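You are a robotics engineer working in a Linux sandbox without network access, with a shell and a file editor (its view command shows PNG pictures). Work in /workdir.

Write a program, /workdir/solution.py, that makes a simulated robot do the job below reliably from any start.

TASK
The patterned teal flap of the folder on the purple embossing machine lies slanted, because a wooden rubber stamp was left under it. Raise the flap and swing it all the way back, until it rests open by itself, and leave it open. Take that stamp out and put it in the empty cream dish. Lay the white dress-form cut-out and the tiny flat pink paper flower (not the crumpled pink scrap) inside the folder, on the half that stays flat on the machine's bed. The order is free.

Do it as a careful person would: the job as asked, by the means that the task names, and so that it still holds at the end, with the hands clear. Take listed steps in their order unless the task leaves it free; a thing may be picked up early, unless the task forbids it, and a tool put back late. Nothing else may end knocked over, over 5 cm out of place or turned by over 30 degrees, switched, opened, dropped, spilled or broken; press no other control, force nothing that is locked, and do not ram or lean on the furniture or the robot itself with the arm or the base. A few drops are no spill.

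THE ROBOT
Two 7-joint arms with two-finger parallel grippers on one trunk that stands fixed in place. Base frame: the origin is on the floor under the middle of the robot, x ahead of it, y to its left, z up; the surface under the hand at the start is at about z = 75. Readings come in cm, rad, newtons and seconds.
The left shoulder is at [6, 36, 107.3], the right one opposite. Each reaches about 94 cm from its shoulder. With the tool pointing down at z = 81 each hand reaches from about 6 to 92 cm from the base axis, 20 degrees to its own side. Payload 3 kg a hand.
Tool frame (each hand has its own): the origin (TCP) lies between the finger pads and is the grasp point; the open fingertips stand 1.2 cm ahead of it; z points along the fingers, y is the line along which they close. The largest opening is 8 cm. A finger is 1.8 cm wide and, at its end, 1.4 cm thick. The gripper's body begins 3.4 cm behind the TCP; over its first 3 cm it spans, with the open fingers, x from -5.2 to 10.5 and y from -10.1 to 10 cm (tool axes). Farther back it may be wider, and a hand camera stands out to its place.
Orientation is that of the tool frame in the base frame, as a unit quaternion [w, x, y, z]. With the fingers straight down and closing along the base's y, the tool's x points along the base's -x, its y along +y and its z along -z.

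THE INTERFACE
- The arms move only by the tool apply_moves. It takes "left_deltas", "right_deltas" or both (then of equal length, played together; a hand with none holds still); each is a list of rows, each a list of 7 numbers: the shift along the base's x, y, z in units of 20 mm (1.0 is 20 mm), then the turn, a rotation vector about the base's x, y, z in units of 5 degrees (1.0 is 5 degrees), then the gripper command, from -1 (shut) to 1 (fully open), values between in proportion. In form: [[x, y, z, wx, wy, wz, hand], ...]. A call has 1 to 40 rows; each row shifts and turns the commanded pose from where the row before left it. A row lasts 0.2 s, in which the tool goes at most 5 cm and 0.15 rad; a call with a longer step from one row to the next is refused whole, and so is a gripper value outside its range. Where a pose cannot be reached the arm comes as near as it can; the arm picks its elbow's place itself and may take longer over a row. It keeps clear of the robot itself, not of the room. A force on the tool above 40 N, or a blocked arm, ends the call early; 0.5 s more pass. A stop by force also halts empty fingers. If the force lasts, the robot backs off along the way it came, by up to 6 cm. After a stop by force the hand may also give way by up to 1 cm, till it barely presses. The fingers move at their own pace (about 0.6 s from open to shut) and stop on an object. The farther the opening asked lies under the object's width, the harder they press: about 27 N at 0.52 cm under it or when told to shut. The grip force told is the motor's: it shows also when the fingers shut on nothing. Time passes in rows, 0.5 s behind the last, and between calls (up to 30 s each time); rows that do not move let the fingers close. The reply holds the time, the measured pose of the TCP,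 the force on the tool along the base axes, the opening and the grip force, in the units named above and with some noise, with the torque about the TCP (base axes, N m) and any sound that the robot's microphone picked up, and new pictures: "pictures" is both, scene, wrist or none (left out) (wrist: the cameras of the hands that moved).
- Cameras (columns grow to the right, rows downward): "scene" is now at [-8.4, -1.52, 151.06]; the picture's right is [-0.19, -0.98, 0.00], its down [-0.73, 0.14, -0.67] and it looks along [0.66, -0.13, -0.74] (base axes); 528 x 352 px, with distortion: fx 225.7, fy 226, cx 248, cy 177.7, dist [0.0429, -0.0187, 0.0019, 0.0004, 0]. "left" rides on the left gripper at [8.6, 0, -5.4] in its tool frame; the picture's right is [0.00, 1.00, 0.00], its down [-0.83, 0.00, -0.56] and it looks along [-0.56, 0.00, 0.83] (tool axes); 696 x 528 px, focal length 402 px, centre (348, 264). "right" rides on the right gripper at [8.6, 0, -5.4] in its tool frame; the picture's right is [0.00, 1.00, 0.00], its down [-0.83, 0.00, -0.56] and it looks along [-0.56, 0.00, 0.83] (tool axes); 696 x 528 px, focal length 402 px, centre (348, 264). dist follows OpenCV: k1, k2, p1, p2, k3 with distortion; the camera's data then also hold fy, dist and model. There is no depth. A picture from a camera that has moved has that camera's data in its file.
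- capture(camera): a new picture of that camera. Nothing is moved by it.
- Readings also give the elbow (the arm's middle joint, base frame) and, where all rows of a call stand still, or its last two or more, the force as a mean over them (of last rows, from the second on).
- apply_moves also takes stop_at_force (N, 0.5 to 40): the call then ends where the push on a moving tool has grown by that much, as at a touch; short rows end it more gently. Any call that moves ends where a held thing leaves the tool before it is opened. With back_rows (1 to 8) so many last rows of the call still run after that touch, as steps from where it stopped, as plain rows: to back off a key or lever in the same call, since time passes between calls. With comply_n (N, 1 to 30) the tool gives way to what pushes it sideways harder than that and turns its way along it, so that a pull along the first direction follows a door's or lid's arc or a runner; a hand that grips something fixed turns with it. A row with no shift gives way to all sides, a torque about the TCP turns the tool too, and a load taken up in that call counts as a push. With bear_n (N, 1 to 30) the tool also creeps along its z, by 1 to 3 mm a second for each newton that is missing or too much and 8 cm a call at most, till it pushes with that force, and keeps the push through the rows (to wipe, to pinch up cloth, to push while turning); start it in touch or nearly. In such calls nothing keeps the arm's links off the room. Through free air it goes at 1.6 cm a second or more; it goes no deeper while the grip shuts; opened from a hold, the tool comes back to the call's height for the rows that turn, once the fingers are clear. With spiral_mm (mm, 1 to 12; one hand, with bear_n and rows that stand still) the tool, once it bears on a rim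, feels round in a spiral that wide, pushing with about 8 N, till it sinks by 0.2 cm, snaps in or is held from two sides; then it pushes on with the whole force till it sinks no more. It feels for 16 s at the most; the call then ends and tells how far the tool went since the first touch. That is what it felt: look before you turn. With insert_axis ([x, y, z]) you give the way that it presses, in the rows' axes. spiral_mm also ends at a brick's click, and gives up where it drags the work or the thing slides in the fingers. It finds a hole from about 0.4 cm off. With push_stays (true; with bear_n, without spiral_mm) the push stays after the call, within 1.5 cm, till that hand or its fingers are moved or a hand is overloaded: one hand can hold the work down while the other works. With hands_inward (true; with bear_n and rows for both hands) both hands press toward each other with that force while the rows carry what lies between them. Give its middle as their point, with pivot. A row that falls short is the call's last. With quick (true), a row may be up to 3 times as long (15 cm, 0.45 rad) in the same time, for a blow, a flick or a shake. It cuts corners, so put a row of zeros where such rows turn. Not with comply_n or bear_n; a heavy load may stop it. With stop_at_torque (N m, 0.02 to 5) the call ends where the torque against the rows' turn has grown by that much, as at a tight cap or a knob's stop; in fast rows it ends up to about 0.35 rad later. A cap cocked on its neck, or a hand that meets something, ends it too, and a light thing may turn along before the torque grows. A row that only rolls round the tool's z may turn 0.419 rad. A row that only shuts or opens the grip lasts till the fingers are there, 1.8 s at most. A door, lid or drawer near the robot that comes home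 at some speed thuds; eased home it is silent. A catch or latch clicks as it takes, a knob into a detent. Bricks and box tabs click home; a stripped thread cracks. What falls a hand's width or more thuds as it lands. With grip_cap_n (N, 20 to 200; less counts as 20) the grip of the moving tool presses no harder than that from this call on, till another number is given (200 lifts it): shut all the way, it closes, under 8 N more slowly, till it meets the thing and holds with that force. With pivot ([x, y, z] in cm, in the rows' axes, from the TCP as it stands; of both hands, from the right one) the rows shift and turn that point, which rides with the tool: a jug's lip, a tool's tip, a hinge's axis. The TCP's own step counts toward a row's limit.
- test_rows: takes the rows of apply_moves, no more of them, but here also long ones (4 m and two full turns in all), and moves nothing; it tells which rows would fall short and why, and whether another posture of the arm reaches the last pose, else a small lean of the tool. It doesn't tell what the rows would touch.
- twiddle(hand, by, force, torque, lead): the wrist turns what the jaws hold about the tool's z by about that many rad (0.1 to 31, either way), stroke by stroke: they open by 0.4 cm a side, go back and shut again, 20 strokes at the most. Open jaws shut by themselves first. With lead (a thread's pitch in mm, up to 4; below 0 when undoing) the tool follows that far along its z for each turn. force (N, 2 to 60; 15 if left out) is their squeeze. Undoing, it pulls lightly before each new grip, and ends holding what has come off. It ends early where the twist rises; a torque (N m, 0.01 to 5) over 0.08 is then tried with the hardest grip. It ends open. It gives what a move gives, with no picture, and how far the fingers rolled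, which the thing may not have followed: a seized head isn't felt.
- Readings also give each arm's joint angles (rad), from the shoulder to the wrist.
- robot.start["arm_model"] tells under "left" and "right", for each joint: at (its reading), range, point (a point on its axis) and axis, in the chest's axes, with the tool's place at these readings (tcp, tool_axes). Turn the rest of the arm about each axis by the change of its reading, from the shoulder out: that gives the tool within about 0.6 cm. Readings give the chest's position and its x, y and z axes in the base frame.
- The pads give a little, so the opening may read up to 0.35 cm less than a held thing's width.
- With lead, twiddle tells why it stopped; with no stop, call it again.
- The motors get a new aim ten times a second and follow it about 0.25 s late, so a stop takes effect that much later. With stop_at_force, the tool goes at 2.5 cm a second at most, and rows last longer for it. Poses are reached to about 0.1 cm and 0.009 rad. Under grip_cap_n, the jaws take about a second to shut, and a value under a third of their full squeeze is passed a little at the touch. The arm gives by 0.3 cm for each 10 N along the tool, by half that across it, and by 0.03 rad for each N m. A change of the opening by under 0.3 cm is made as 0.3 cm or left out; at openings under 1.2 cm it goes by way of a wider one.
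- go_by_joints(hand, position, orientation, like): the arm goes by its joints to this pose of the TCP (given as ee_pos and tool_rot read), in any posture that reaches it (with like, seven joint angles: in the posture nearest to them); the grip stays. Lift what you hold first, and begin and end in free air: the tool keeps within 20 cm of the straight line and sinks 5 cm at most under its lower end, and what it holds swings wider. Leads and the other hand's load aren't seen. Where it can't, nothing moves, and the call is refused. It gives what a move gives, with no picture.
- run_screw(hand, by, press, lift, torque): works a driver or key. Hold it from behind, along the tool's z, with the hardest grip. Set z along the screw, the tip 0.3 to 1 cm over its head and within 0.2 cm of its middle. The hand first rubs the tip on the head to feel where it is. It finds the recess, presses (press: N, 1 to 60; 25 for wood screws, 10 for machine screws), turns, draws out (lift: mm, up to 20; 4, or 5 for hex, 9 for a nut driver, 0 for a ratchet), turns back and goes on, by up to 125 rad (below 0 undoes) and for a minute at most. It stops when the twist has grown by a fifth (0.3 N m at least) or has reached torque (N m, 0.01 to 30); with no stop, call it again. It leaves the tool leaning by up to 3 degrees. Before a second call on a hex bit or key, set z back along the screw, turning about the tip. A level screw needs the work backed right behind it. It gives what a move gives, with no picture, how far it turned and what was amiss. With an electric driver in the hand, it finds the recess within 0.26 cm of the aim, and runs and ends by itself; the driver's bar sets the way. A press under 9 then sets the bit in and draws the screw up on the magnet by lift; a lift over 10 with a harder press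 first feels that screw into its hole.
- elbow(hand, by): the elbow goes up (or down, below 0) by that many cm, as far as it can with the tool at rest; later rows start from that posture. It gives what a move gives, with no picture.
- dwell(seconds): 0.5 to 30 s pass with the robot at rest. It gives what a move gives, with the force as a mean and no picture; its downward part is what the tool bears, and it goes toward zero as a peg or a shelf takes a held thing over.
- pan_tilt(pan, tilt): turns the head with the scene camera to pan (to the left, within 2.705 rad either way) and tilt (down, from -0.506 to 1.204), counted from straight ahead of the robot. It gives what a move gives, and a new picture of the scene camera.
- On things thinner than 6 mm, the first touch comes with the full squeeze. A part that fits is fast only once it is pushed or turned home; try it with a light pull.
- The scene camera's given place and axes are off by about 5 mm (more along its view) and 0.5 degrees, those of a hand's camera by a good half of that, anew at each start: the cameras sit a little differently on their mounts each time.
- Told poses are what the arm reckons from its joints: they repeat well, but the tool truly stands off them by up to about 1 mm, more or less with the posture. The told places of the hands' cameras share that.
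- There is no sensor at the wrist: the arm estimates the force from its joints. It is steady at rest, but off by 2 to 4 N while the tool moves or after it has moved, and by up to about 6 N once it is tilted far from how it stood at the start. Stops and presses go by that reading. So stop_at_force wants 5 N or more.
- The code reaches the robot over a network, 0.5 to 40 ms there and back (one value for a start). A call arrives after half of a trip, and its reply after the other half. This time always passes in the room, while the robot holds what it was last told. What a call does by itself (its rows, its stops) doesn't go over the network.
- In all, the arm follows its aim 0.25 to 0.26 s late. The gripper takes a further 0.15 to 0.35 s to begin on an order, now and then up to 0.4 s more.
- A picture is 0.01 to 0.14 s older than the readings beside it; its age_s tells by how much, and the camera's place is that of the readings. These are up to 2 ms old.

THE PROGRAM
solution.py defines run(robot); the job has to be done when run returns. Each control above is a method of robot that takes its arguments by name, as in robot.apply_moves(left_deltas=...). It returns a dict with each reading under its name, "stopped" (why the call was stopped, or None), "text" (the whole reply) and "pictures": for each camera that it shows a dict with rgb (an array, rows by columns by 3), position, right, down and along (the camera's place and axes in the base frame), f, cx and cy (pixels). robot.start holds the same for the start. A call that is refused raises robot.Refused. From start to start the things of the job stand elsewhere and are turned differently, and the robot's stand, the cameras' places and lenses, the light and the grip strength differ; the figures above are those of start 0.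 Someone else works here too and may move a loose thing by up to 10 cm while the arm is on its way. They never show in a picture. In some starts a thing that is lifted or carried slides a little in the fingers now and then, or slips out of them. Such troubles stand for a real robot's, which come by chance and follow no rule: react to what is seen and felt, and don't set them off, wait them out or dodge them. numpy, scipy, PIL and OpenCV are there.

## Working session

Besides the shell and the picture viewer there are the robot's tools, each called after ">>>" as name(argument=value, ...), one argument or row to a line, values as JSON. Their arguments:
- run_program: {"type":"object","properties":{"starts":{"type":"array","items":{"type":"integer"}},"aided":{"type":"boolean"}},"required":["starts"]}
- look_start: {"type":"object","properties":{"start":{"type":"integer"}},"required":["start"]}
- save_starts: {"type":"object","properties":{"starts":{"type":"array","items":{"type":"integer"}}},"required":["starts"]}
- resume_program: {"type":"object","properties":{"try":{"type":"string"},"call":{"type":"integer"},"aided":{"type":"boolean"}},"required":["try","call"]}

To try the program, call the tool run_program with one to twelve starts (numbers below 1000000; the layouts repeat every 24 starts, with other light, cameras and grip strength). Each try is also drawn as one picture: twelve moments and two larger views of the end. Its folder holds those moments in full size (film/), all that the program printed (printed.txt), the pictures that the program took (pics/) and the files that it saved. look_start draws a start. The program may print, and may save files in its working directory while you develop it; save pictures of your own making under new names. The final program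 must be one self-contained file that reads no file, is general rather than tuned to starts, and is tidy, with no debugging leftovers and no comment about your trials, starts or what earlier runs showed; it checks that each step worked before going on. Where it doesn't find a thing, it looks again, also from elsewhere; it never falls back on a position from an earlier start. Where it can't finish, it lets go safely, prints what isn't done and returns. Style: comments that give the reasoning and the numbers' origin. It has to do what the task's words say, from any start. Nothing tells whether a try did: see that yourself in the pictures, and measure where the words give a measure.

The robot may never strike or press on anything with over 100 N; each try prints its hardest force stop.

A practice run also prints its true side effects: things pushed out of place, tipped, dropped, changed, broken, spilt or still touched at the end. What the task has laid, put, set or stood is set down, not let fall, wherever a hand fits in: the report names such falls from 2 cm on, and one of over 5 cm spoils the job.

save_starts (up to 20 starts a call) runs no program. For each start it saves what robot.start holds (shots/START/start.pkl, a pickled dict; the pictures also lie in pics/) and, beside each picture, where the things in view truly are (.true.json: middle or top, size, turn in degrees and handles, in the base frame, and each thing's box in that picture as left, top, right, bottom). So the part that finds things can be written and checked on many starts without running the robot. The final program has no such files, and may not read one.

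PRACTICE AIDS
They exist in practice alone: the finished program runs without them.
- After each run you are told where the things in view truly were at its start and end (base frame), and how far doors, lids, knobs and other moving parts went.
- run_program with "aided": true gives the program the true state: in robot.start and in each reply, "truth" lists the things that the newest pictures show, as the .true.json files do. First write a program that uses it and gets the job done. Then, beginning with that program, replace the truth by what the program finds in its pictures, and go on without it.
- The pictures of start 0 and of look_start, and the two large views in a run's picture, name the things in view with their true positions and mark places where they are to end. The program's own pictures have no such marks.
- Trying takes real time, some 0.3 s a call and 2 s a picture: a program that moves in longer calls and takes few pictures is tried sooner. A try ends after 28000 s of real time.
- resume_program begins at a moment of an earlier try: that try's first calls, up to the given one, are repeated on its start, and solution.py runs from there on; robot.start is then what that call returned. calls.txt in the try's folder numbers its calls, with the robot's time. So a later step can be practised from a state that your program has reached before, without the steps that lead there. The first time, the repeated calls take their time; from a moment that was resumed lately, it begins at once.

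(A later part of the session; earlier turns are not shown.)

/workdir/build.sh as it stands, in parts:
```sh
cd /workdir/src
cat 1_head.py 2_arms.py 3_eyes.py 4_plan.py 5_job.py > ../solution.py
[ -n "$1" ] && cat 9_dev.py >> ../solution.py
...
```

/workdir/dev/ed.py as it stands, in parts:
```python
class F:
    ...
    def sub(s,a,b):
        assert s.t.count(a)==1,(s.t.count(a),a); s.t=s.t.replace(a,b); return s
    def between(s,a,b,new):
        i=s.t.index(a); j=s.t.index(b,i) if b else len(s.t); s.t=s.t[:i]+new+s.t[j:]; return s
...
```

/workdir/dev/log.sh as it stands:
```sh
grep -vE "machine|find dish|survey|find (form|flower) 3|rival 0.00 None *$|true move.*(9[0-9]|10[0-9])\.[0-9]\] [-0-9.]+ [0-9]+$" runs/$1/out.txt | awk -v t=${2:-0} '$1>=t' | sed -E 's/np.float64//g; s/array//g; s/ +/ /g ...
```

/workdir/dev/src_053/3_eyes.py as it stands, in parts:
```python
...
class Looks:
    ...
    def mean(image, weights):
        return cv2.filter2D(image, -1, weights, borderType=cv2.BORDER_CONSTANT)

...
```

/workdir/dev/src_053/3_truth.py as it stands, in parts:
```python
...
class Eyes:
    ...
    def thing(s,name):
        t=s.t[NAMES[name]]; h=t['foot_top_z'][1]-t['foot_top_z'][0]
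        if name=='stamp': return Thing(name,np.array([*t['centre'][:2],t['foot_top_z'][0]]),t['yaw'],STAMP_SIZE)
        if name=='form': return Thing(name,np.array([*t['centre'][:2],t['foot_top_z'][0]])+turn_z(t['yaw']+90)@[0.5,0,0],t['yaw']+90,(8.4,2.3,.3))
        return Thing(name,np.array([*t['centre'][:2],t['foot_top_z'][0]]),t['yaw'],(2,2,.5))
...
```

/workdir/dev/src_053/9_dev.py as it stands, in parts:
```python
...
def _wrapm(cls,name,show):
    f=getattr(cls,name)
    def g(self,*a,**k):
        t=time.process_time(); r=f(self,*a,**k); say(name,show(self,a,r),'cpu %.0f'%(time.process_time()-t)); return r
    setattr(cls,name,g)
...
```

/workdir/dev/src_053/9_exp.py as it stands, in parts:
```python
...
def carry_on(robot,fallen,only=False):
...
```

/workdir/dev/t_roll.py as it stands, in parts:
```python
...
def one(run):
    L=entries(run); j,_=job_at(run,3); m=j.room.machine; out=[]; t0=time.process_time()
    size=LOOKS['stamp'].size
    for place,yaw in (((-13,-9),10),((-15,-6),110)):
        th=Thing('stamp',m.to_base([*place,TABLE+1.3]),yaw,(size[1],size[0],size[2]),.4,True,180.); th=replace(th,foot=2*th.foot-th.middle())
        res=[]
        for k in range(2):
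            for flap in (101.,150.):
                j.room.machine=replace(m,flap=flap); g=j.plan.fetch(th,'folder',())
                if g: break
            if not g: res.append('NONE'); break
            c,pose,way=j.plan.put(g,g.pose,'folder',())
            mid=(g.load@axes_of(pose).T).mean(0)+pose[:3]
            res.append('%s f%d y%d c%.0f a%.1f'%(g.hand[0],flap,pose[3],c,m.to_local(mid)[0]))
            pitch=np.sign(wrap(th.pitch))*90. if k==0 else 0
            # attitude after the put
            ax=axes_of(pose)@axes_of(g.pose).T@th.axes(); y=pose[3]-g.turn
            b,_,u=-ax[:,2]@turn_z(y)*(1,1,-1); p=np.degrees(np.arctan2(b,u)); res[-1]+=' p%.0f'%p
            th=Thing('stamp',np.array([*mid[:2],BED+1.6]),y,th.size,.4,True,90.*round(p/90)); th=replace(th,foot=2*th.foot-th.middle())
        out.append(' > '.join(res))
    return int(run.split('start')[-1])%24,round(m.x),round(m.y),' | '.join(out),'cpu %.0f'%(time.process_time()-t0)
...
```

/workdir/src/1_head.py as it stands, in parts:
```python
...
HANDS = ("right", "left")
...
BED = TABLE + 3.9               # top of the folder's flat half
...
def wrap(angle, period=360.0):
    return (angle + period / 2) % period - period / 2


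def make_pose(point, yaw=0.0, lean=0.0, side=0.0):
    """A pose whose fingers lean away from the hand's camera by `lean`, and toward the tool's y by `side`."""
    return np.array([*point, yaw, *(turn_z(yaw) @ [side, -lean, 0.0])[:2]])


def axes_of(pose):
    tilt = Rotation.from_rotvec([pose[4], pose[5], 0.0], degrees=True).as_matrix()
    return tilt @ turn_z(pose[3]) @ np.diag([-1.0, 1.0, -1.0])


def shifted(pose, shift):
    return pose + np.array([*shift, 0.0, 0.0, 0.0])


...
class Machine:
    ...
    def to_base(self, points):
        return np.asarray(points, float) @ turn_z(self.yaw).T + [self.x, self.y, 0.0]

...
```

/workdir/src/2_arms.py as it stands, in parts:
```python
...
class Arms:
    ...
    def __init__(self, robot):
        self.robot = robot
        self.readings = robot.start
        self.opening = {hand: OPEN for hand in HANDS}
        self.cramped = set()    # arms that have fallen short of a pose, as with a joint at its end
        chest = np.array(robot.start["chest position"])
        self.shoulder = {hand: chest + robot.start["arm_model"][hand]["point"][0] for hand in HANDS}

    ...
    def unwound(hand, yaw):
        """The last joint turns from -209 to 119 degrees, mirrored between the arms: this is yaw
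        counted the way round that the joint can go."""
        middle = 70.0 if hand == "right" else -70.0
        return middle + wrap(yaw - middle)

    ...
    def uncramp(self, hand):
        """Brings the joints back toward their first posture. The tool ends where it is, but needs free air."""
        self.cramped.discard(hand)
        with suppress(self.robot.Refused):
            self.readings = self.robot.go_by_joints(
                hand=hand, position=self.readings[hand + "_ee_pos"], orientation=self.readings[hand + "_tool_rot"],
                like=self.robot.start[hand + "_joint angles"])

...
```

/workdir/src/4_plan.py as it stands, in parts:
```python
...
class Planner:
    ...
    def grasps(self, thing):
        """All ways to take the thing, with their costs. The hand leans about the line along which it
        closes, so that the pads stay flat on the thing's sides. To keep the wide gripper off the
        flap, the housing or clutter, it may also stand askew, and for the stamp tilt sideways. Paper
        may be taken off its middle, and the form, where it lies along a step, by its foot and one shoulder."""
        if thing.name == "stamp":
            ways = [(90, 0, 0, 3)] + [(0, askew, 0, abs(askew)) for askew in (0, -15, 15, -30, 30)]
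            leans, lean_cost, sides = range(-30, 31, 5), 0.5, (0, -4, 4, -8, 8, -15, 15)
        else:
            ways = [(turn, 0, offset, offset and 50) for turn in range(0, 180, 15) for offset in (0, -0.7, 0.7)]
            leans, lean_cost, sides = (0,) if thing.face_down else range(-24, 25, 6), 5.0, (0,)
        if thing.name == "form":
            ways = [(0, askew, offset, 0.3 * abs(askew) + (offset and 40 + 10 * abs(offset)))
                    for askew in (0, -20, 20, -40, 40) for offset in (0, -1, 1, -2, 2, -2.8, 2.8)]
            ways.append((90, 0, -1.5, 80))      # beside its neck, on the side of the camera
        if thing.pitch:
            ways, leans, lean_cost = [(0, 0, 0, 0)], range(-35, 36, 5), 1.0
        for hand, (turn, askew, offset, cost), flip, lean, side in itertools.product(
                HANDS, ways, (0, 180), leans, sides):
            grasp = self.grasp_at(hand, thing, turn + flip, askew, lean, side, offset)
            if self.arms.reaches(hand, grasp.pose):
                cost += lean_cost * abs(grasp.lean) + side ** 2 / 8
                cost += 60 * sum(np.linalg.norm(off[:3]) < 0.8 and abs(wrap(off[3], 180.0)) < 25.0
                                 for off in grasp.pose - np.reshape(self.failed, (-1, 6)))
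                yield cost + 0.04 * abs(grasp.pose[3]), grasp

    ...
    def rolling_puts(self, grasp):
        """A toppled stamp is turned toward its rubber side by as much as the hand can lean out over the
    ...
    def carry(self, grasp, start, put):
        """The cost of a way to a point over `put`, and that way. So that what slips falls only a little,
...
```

```bash
cd /workdir; PYTHONPATH=/workdir/dev python3 - <<'E'
from ed import *
with F('4_plan.py') as f:
    f.between('''    def rolling_puts(self, grasp):''','''    def carry(self''','''    def rolling_puts(self, grasp):
        """A toppled stamp is turned toward its rubber side by as much as the hand can lean out over the bed's
        near edge. It settles upright from a tilt of up to 51 degrees, on its side from up to 129; 10 are kept
        in reserve. For a second turn the hand needs more reach, so the stamp goes close to that edge."""
        machine = self.room.machine
        for most, turn in itertools.product((65, 55, 45, 35, 25), range(-180, 180, 15)):
            lean = np.clip(grasp.lean, -most, most)
            rest = abs(grasp.lean - lean)
            if rest <= max(41.0, abs(grasp.thing.pitch) - 60.0):
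                pose = make_pose((0.0, 0.0, 0.0), self.arms.unwound(grasp.hand, machine.yaw + turn), lean)
                load = grasp.load @ axes_of(pose).T
                underside = [*load.mean(0)[:2], load[:, 2].min()]
                spot = machine.to_base([-3.0 if rest < 51.0 else -5.5, -8.6, BED])
                yield 2 * rest + 0.2 * abs(wrap(turn, 180.0)), shifted(pose, spot - underside)

''')
E
cd dev; sed -i 's/(((-13,-9),10),((-15,-6),110))/(((-13,-9),10),((-15,-6),110),((-13,-9),50))/' t_roll.py; time python3 t_roll.py
```

```text
0 81 -1 l f101 y15 c225 a-5.5 p100 > r f101 y75 c252 a-3.0 p35 | NONE | NONE cpu 6
1 76 4 l f101 y15 c225 a-5.5 p100 > r f101 y30 c104 a-3.0 p40 | NONE | NONE cpu 8
2 76 4 l f101 y14 c225 a-5.5 p100 > r f101 y29 c104 a-3.0 p40 | NONE | NONE cpu 8
3 86 -6 r f101 y14 c225 a-5.5 p100 > r f101 y-90 c134 a-3.0 p30 | NONE | NONE cpu 6
4 81 9 l f101 y14 c225 a-5.5 p100 > r f101 y209 c104 a-3.0 p40 | NONE | NONE cpu 6
5 81 -1 l f101 y14 c225 a-5.5 p100 > r f101 y89 c294 a-3.0 p35 | NONE | NONE cpu 8
6 76 9 l f101 y14 c225 a-5.5 p100 > r f101 y209 c86 a-3.0 p30 | NONE | NONE cpu 8
7 81 -6 l f101 y14 c225 a-5.5 p100 > r f101 y29 c104 a-3.0 p40 | NONE | NONE cpu 9
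8 81 14 NONE | NONE | NONE cpu 2
9 81 4 l f101 y14 c225 a-5.5 p100 > r f101 y74 c252 a-3.0 p35 | NONE | NONE cpu 7
10 76 9 l f101 y14 c225 a-5.5 p100 > r f101 y209 c86 a-3.0 p30 | NONE | NONE cpu 9
11 81 4 l f101 y14 c225 a-5.5 p100 > r f101 y74 c240 a-3.0 p35 | NONE | NONE cpu 7
12 76 4 l f101 y15 c225 a-5.5 p100 > r f101 y30 c104 a-3.0 p40 | NONE | NONE cpu 8
13 76 -1 l f101 y14 c225 a-5.5 p100 > r f101 y29 c104 a-3.0 p40 | NONE | NONE cpu 8
14 81 4 l f101 y14 c225 a-5.5 p100 > r f101 y74 c230 a-3.0 p35 | NONE | NONE cpu 7
15 76 4 l f101 y15 c225 a-5.5 p100 > r f101 y30 c104 a-3.0 p40 | NONE | NONE cpu 8
16 86 -1 r f101 y14 c225 a-5.5 p100 > r f150 y179 c111 a-3.0 p35 | NONE | NONE cpu 5
17 81 4 l f101 y14 c225 a-5.5 p100 > r f101 y74 c259 a-3.0 p35 | NONE | NONE cpu 7
18 86 -1 r f101 y14 c225 a-5.5 p100 > r f150 y179 c111 a-3.0 p35 | NONE | NONE cpu 6
19 81 -1 NONE | NONE | NONE cpu 2
20 76 9 l f101 y15 c225 a-5.5 p100 > r f101 y210 c86 a-3.0 p30 | NONE | NONE cpu 9
21 76 4 l f101 y15 c225 a-5.5 p100 > r f101 y30 c104 a-3.0 p40 | NONE | NONE cpu 8
22 76 -1 NONE | NONE | NONE cpu 3
23 76 4 NONE | NONE | NONE cpu 3
real	2m39.778s
user	5m5.118s
sys	0m5.482s
```

```bash
cd /workdir; PYTHONPATH=/workdir/dev python3 - <<'E'
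from ed import *
with F('2_arms.py') as f:
    f.sub('''        self.cramped = set()''','''        self.first_joints = {hand: robot.start[hand + "_joint angles"] for hand in HANDS}
        self.cramped = set()''')
    f.sub('''like=self.robot.start[hand + "_joint angles"])''','''like=self.first_joints[hand])''')
E
cat >> src/9_dev.py <<'E'
_wrapm(Arms,'uncramp',lambda s,a,r:(a[0],s.readings[a[0]+'_joint angles'],s.pose(a[0])))
_wrapm(Job,'deliver',lambda s,a,r:(a[0].hand,np.array(s.arms.readings[a[0].hand+'_joint angles'])))
E
cat > /tmp/e.py <<'E'
def run(robot):
    t={t['name']:t for c in ('scene','left','right') for t in robot.capture(camera=c)['truth']}
    s=t.get('rubber stamp')
    if s and 'bead dish' in t and np.linalg.norm(np.subtract(s['centre'],t['bead dish']['centre']))<2: carry_on(robot,['flower'])
    else: carry_on(robot,['stamp'],True)
E
bash dev/exp.sh; bash dev/callof.sh 052_start107:17 052_start112:7; awk '$2>=195 && $2<=203' runs/052_start107/calls.txt | tr '\n' ';'; awk '$2>=80 && $2<=93' runs/052_start112/calls.txt | tr '\n' ';'
```

```text
052_start107:17 -> 80; 052_start112:7 -> 40; 
78 197.7 s apply_moves;79 200.6 s apply_moves;80 200.7 s capture;81 202.6 s apply_moves;82 202.7 s capture;32 81.3 s apply_moves;33 82.8 s apply_moves;34 84.1 s apply_moves;35 85.0 s apply_moves;36 86.8 s apply_moves;37 87.7 s apply_moves;38 89.4 s apply_moves;39 91.5 s apply_moves;40 91.5 s capture;
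```

>>> resume_program(
  try="runs/052_start100",
  call=111,
  aided=true,
)

```text
start 100: the program ran to its end; ended at 469 s after 64 calls; force stops 0; side effects: none; picture: runs/055_start100/film.png
truly, at the start (base frame, cm): embossing folder lid middle [81.1, 2.8, 81.4], turned to 20.5 degrees (shut 0.0, open 150.0); rubber stamp middle [80.9, -0.5, 80.2], turned -90.0 degrees; dish top [71.0, 19.7, 75.7], turned -161.0 degrees; chipboard dress form middle [56.8, 0.0, 75.2], turned -90.0 degrees; embossing folder top [80.9, 2.5, 78.9], turned -90.0 degrees; paper flower middle [56.0, 8.0, 75.3], turned -90.0 degrees; punch lever middle [66.8, -17.5, 80.6], turned to -0.0 degrees (shut 0.0, open 20.0); circle punch middle [63.5, -19.5, 77.5], turned -90.0 degrees; card strip middle [60.5, -8.5, 75.0], turned -86.0 degrees; bead tub middle [58.0, 19.0, 77.8], turned -90.0 degrees; paper pad middle [61.4, -35.4, 75.2], turned -110.0 degrees; card kit pack middle [66.2, -32.9, 75.6], turned -110.0 degrees; card blank middle [40.0, -40.0, 75.0], turned -90.0 degrees; cream rosette middle [73.6, -32.7, 76.7]; bead dish middle [71.0, 19.7, 76.6], turned -161.0 degrees; blush rosette middle [77.2, -36.0, 78.6]
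truly, at the end (base frame, cm): embossing folder lid middle [81.1, 14.9, 82.4], turned to 150.0 degrees (shut 0.0, open 150.0); rubber stamp middle [71.2, 19.7, 77.4], turned 75.0 degrees; dish top [71.0, 19.7, 75.7], turned -160.0 degrees; chipboard dress form middle [56.8, 0.0, 75.2], turned -90.0 degrees; embossing folder top [80.9, 2.5, 78.9], turned -90.0 degrees; paper flower middle [56.0, 8.0, 75.3], turned -90.0 degrees; card blank middle [40.0, -40.0, 75.0], turned -90.0 degrees; bead tub middle [58.0, 19.0, 77.8], turned -90.0 degrees; paper pad middle [61.4, -35.4, 75.2], turned -110.0 degrees; punch lever middle [66.8, -17.5, 80.6], turned to -0.0 degrees (shut 0.0, open 20.0); card kit pack middle [66.2, -32.9, 75.6], turned -110.0 degrees; punch ram middle [66.5, -17.5, 78.6], slid to -0.0 (shut 0.0, open 1.6); circle punch middle [63.5, -19.5, 77.5], turned -90.0 degrees; bead dish middle [71.0, 19.7, 76.6], turned -160.0 degrees; card strip middle [60.5, -8.5, 75.0], turned -86.0 degrees; cream rosette middle [73.6, -32.7, 76.7]
truly, parts that move: embossing folder lid turns from 0 (shut) to 150 (open) degrees: 20.5 at the start, 20.5 to 150 on the way, 150 at the end; punch lever turns from 0 (shut) to 20 (open) degrees: -0 at the start, -0 to -0 on the way, -0 at the end; embosser bed slides from 0 (shut) to 228 (open) mm: -0 at the start, -0 to 0.1 on the way, 0.1 at the end; embosser crank turns from 0 (shut) to 360 (open) degrees: -0 at the start, -0 to 0.4 on the way, 0.4 at the end; embosser roller turns from 0 (shut) to 360 (open) degrees: -0 at the start, -0 to 0.2 on the way, 0.2 at the end; punch ram slides from 0 (shut) to 16 (open) mm: -0 at the start, -0 to -0 on the way, -0 at the end
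DONE {'stamp': 2}
```

>>> resume_program(
  try="runs/052_start112",
  call=40,
  aided=true,
)

```text
start 112: the program ran to its end; ended at 352 s after 105 calls; force stops 0; side effects: none; picture: runs/056_start112/film.png
truly, at the start (base frame, cm): embossing folder lid middle [86.1, -7.2, 81.4], turned to 20.5 degrees (shut 0.0, open 150.0); rubber stamp middle [85.9, -10.5, 80.2], turned -90.0 degrees; dish top [73.3, 9.7, 75.7], turned 179.0 degrees; chipboard dress form middle [61.8, -10.0, 75.2], turned -90.0 degrees; embossing folder top [85.9, -7.5, 78.9], turned -90.0 degrees; paper flower middle [61.0, -2.0, 75.3], turned -90.0 degrees; punch lever middle [71.8, -27.5, 80.6], turned to -0.0 degrees (shut 0.0, open 20.0); bead tub middle [63.0, 9.0, 77.8], turned -90.0 degrees; circle punch middle [68.5, -29.5, 77.5], turned -90.0 degrees; paper pad middle [66.4, -45.4, 75.2], turned -110.0 degrees; card kit pack middle [71.2, -42.9, 75.6], turned -110.0 degrees; card strip middle [65.5, -18.5, 75.0], turned -86.0 degrees; cream rosette middle [78.6, -42.7, 76.7]; card blank middle [45.0, -50.0, 75.0], turned -90.0 degrees; blush rosette middle [82.2, -46.0, 78.6]; bead dish middle [73.3, 9.7, 76.6], turned 179.0 degrees
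truly, at the end (base frame, cm): embossing folder lid middle [86.1, 4.9, 82.4], turned to 150.0 degrees (shut 0.0, open 150.0); rubber stamp middle [73.1, 9.6, 77.4], turned -131.0 degrees; dish top [73.3, 9.7, 75.7], turned 179.0 degrees; chipboard dress form middle [61.8, -10.0, 75.2], turned -90.0 degrees; embossing folder top [85.9, -7.5, 78.9], turned -90.0 degrees; paper flower middle [61.0, -2.0, 75.3], turned -90.0 degrees; punch lever middle [71.8, -27.5, 80.6], turned to -0.0 degrees (shut 0.0, open 20.0); card blank middle [45.0, -50.0, 75.0], turned -90.0 degrees; punch ram middle [71.5, -27.5, 78.6], slid to -0.0 (shut 0.0, open 1.6); card strip middle [65.5, -18.5, 75.0], turned -86.0 degrees; circle punch middle [68.5, -29.5, 77.5], turned -90.0 degrees; bead tub middle [63.0, 9.0, 77.8], turned -90.0 degrees; paper pad middle [66.4, -45.4, 75.2], turned -110.0 degrees; card kit pack middle [71.2, -42.9, 75.6], turned -110.0 degrees; bead dish middle [73.3, 9.7, 76.6], turned 179.0 degrees; cream rosette middle [78.6, -42.7, 76.7]
truly, parts that move: embossing folder lid turns from 0 (shut) to 150 (open) degrees: 20.5 at the start, 20.5 to 150 on the way, 150 at the end; punch lever turns from 0 (shut) to 20 (open) degrees: -0 at the start, -0 to -0 on the way, -0 at the end; embosser bed slides from 0 (shut) to 228 (open) mm: -0 at the start, -0 to -0 on the way, 0 at the end; embosser crank turns from 0 (shut) to 360 (open) degrees: -0 at the start, -0 to -0 on the way, 0 at the end; embosser roller turns from 0 (shut) to 360 (open) degrees: -0 at the start, -0 to -0 on the way, 0 at the end; punch ram slides from 0 (shut) to 16 (open) mm: -0 at the start, -0 to -0 on the way, -0 at the end
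DONE {'stamp': 3, 'flap': 1}
```

>>> resume_program(
  try="runs/052_start114",
  call=266,
  aided=true,
)

```text
start 114: the program ran to its end; ended at 819 s after 49 calls; force stops 1, the hardest at 40 N; side effects: none; picture: runs/057_start114/film.png
truly, at the start (base frame, cm): embossing folder lid middle [86.1, -7.2, 81.4], turned to 20.5 degrees (shut 0.0, open 150.0); rubber stamp middle [85.9, -10.5, 80.2], turned -90.0 degrees; dish top [73.5, 8.9, 75.7], turned -88.0 degrees; chipboard dress form middle [61.8, -10.0, 75.2], turned -90.0 degrees; embossing folder top [85.9, -7.5, 78.9], turned -90.0 degrees; paper flower middle [61.0, -2.0, 75.3], turned -90.0 degrees; punch lever middle [71.8, -27.5, 80.6], turned to -0.0 degrees (shut 0.0, open 20.0); circle punch middle [68.5, -29.5, 77.5], turned -90.0 degrees; card kit pack middle [71.2, -42.9, 75.6], turned -110.0 degrees; paper pad middle [66.4, -45.4, 75.2], turned -110.0 degrees; bead tub middle [63.0, 9.0, 77.8], turned -90.0 degrees; card strip middle [65.5, -18.5, 75.0], turned -86.0 degrees; cream rosette middle [78.6, -42.7, 76.7]; blush rosette middle [82.2, -46.0, 78.6]; powder jar lid middle [82.8, -47.0, 77.6], turned -90.0 degrees; card blank middle [45.0, -50.0, 75.0], turned -90.0 degrees
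truly, at the end (base frame, cm): embossing folder lid middle [86.2, 4.9, 82.4], turned to 150.0 degrees (shut 0.0, open 150.0); rubber stamp middle [73.5, 8.9, 77.4], turned -137.0 degrees; dish top [73.5, 8.9, 75.7], turned -88.0 degrees; chipboard dress form middle [84.1, -10.3, 79.0], turned -90.0 degrees; embossing folder top [86.0, -7.5, 78.9], turned -90.0 degrees; paper flower middle [82.2, -5.1, 79.1], turned -154.0 degrees; punch lever middle [71.8, -27.5, 80.6], turned to -0.0 degrees (shut 0.0, open 20.0); card blank middle [45.0, -50.0, 75.0], turned -90.0 degrees; punch ram middle [71.5, -27.5, 78.6], slid to -0.0 (shut 0.0, open 1.6); card strip middle [65.5, -18.5, 75.0], turned -86.0 degrees; circle punch middle [68.5, -29.5, 77.5], turned -90.0 degrees; bead tub middle [63.0, 9.0, 77.8], turned -90.0 degrees; paper pad middle [66.4, -45.4, 75.2], turned -110.0 degrees; card kit pack middle [71.2, -42.9, 75.6], turned -110.0 degrees; cream rosette middle [78.6, -42.7, 76.7]; bead dish middle [73.5, 8.9, 76.6], turned -88.0 degrees
truly, parts that move: embossing folder lid turns from 0 (shut) to 150 (open) degrees: 20.5 at the start, 20.5 to 150 on the way, 150 at the end; punch lever turns from 0 (shut) to 20 (open) degrees: -0 at the start, -0 to -0 on the way, -0 at the end; embosser bed slides from 0 (shut) to 228 (open) mm: -0 at the start, -0 to 0.7 on the way, 0.7 at the end; embosser crank turns from 0 (shut) to 360 (open) degrees: -0 at the start, -0 to 4.7 on the way, 4.7 at the end; embosser roller turns from 0 (shut) to 360 (open) degrees: -0 at the start, -0 to 2.3 on the way, 2.3 at the end; punch ram slides from 0 (shut) to 16 (open) mm: -0 at the start, -0 to -0 on the way, -0 at the end
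DONE {'flower': 2}
```

```bash
cd /workdir; for r in 055_start100 056_start112 057_start114; do echo == $r; bash dev/log.sh $r 0 60 | grep -vE "find stamp|tumbled|None$|None cpu" | cut -c1-150; done
```

```text
== 055_start100
296 fetch ('stamp', 'dish', (149.0), ('right', ([ 77.1 , -0.07, 81.53, 190. , 3.47, -19.7 ]), 5.8)) cpu 24
296 fetch ('stamp', 'dish', (149.0), ('right', ([ 77.1 , -0.07, 81.53, 190. , 3.47, -19.7 ]), 5.8)) cpu 23
340 MOVE right None off [-0.04 -0.2 2.87 -0.33 -0.18 -0.14]
350 MOVE right None off [-0.02 -0.41 0.14 0.14 0.01 0. ]
352 pick (True, 5.72, 41.5, None)
356 MOVE right None off [ 0.02 -13.34 -0.29 17.34 1.56 4.73]
363 touch right [77.1 -0.51 81.69] F [4.2, 0.3, 0.9]
367 set_down (([ 77.12, -0.41, 81.69, 190.14, 3.48, -19.69]), 5.72)
367 deliver ('right', ([ 2.85, -1.55, -1.67, 1.3 , -1.79, 1.25, -2.27]))
376 true move rubber stamp [77.5, 0.1, 80.2] -> [77.6, -0.3, 80.2] 101.0 0
380 fetch ('stamp', 'dish', (149.0), ('right', ([ 77.1 , -0.43, 81.53, 190. , 3.47, -19.7 ]), 5.8)) cpu 23
380 fetch ('stamp', 'dish', (149.0), ('right', ([ 77.1 , -0.43, 81.53, 190. , 3.47, -19.7 ]), 5.8)) cpu 23
417 uncramp ('right', [0.62, -0.54, -0.50, 2.68, -0.20, 0.78, -0.45], ([ 46.05, -29.78, 104.02, 42.55, 7.87, -8.51]))
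433 pick (True, 5.72, 41.8, None)
438 true move rubber stamp [77.6, -0.3, 80.2] -> [70.8, 19.4, 81.9] 77.0 10
446 set_down (([ 70.28, 19.23, 80.38, 165. , 1.31, -26.93]), 5.72)
446 deliver ('right', ([ 1.02, 1.18, -0.49, 0.99, 0.15, 0.69, -2.08]))
454 true move rubber stamp [70.8, 19.4, 81.9] -> [71.2, 19.7, 77.4] 75.0 8
459 DONE {'stamp': 2}
== 056_start112
109 fetch ('stamp', 'dish', (98.0), None)
109 fetch ('stamp', 'dish', 150.0, None)
109 fetch ('stamp', 'folder', (98.0), ('right', ([ 70.09, -8.59, 76.96, 107.58, 21.48, -1.59]), 5.8))
109 fetch ('stamp', 'folder', (98.0), ('right', ([ 70.09, -8.59, 76.96, 107.58, 21.48, -1.59]), 5.8))
132 touch right [70.13 -8.57 77.37] F [0.7, -0.5, 2.6]
135 touch right [70.12 -8.61 77.37] F [0.5, 0.3, 3.3]
137 pick (True, 5.81, 39.8, None)
148 touch right [79.98 -9.65 81.42] F [1.3, -1.1, 0.2]
152 set_down (([ 80.02, -9.65, 81.37, 195. , 14.24, -53.13]), 5.81)
152 deliver ('right', ([ 0.65, 0.96, -0.45, 1.69, -0.28, -0.42, -2.52]))
162 true move rubber stamp [70.2, -8.1, 76.3] -> [80.7, -9.6, 80.5] -82.0 90
179 fetch ('stamp', 'dish', (98.0), None)
179 fetch ('stamp', 'dish', 150.0, None)
179 fetch ('stamp', 'folder', (98.0), None)
179 fetch ('stamp', 'folder', 150.0, ('right', ([ 80.9 , -9.56, 81.49, 187.6 , 0. , 0. ]), 5.8))
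179 swing (150.0, ('left', ([ 83.1 , 0.78, 90.98, 1.05, -7.82, -15.05]), ([ 83.1 , 9.58, 85.05, 0.63, -34.99, -2.13])))
231 fetch ('stamp', 'dish', (150.0), None)
231 fetch ('stamp', 'dish', 101.0, None)
231 fetch ('stamp', 'folder', (150.0), ('right', ([ 80.9 , -9.57, 81.53, 187.81, 0. , 0. ]), 5.8))
231 fetch ('stamp', 'folder', (150.0), ('right', ([ 80.9 , -9.57, 81.53, 187.81, 0. , 0. ]), 5.8))
252 pick (True, 5.74, 39.4, None)
261 touch right [82.2 -9.49 81.5 ] F [0.6, 0.0, -0.8]
265 set_down (([ 82.2 , -9.5 , 81.51, 180. , -0. , -55. ]), 5.74)
265 deliver ('right', ([ 0.89, 1.1 , -0.75, 1.59, -0.2 , -0.22, -2.15]))
275 true move rubber stamp [80.7, -9.6, 80.5] -> [81.9, -9.5, 80.2] -91.0 0
279 fetch ('stamp', 'dish', (150.0), ('right', ([ 81.69, -9.48, 81.58, 0. , 0. , -10. ]), 5.8)) cpu 12
279 fetch ('stamp', 'dish', (150.0), ('right', ([ 81.69, -9.48, 81.58, 0. , 0. , -10. ]), 5.8)) cpu 12
321 pick (True, 5.73, 39.6, None)
326 true move rubber stamp [81.9, -9.5, 80.2] -> [73.2, 9.6, 81.4] -135.0 5
334 set_down (([ 72.96, 9.72, 80. , -45. , -4.27, -11.21]), 5.73)
334 deliver ('right', ([ 1.02, 1.26, -0.81, 0.9 , 0.66, 1.09, 1.22]))
338 true move rubber stamp [73.2, 9.6, 81.4] -> [73.1, 9.6, 77.4] -131.0 6
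342 DONE {'stamp': 3, 'flap': 1}
== 057_start114
707 fetch ('flower', 'folder', (150.0), None)
707 drag ('flower', ([-10.72, -3.72, 75.25]), ('right', ([-11.52, -3.72, 76.7 ]), ([ 0., 0., -5.]), ([-5., 0., 0.])))
734 touch right [74.7 -4.66 76.68] F [0.9, -1.8, 2.4]
738 MOVE right stopped in row 14 (right hand): the force on the tool passed its limit at 40 N (the readings are fro off [ 3.61 -0.04 -0.46 0. -0.11 -0
749 fetch ('flower', 'folder', (151.0), ('right', ([74.7 , -4.67, 76.2 , 4. , 0. , 0. ]), 2.0))
766 find flower 1 pic 6 fit 0.30 rival 0.08 (([75.4 , -4.62, 75. ]), 6) [-0.1 0.08 0. ]
775 touch right [74.77 -4.65 76.22] F [0.0, 0.1, 1.4]
779 pick (True, 1.73, 17.1, None)
787 touch right [81.67 -5.84 80.4 ] F [0.6, 0.8, 2.7]
789 touch right [81.72 -5.91 80.35] F [0.6, -0.1, 2.6]
793 set_down (([81.68, -5.87, 80. , 60. , 3.37, -8.34]), 1.73)
793 deliver ('right', ([ 0.24, 1.09, 0.24, 0.98, -0.26, 0.94, -0.57]))
798 true move paper flower [75.5, -4.7, 75.2] -> [82.2, -5.1, 79.1] -154.0 0
802 DONE {'flower': 2}
```

```bash
cd /workdir; PYTHONPATH=/workdir/dev python3 - <<'E'
from ed import *
with F('4_plan.py') as f:
    f.sub('''            ways = [(turn, 0, offset, offset and 50) for turn in range(0, 180, 15) for offset in (0, -0.7, 0.7)]
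''','''            turns = self.room.machine.yaw - thing.yaw + np.arange(0, 180, 15)       # the flower is round
            ways = [(turn, 0, offset, offset and 50) for turn in turns for offset in (0, -0.7, 0.7)]
''')
E
bash build.sh dev
```

```text
1511 ../solution.py
```

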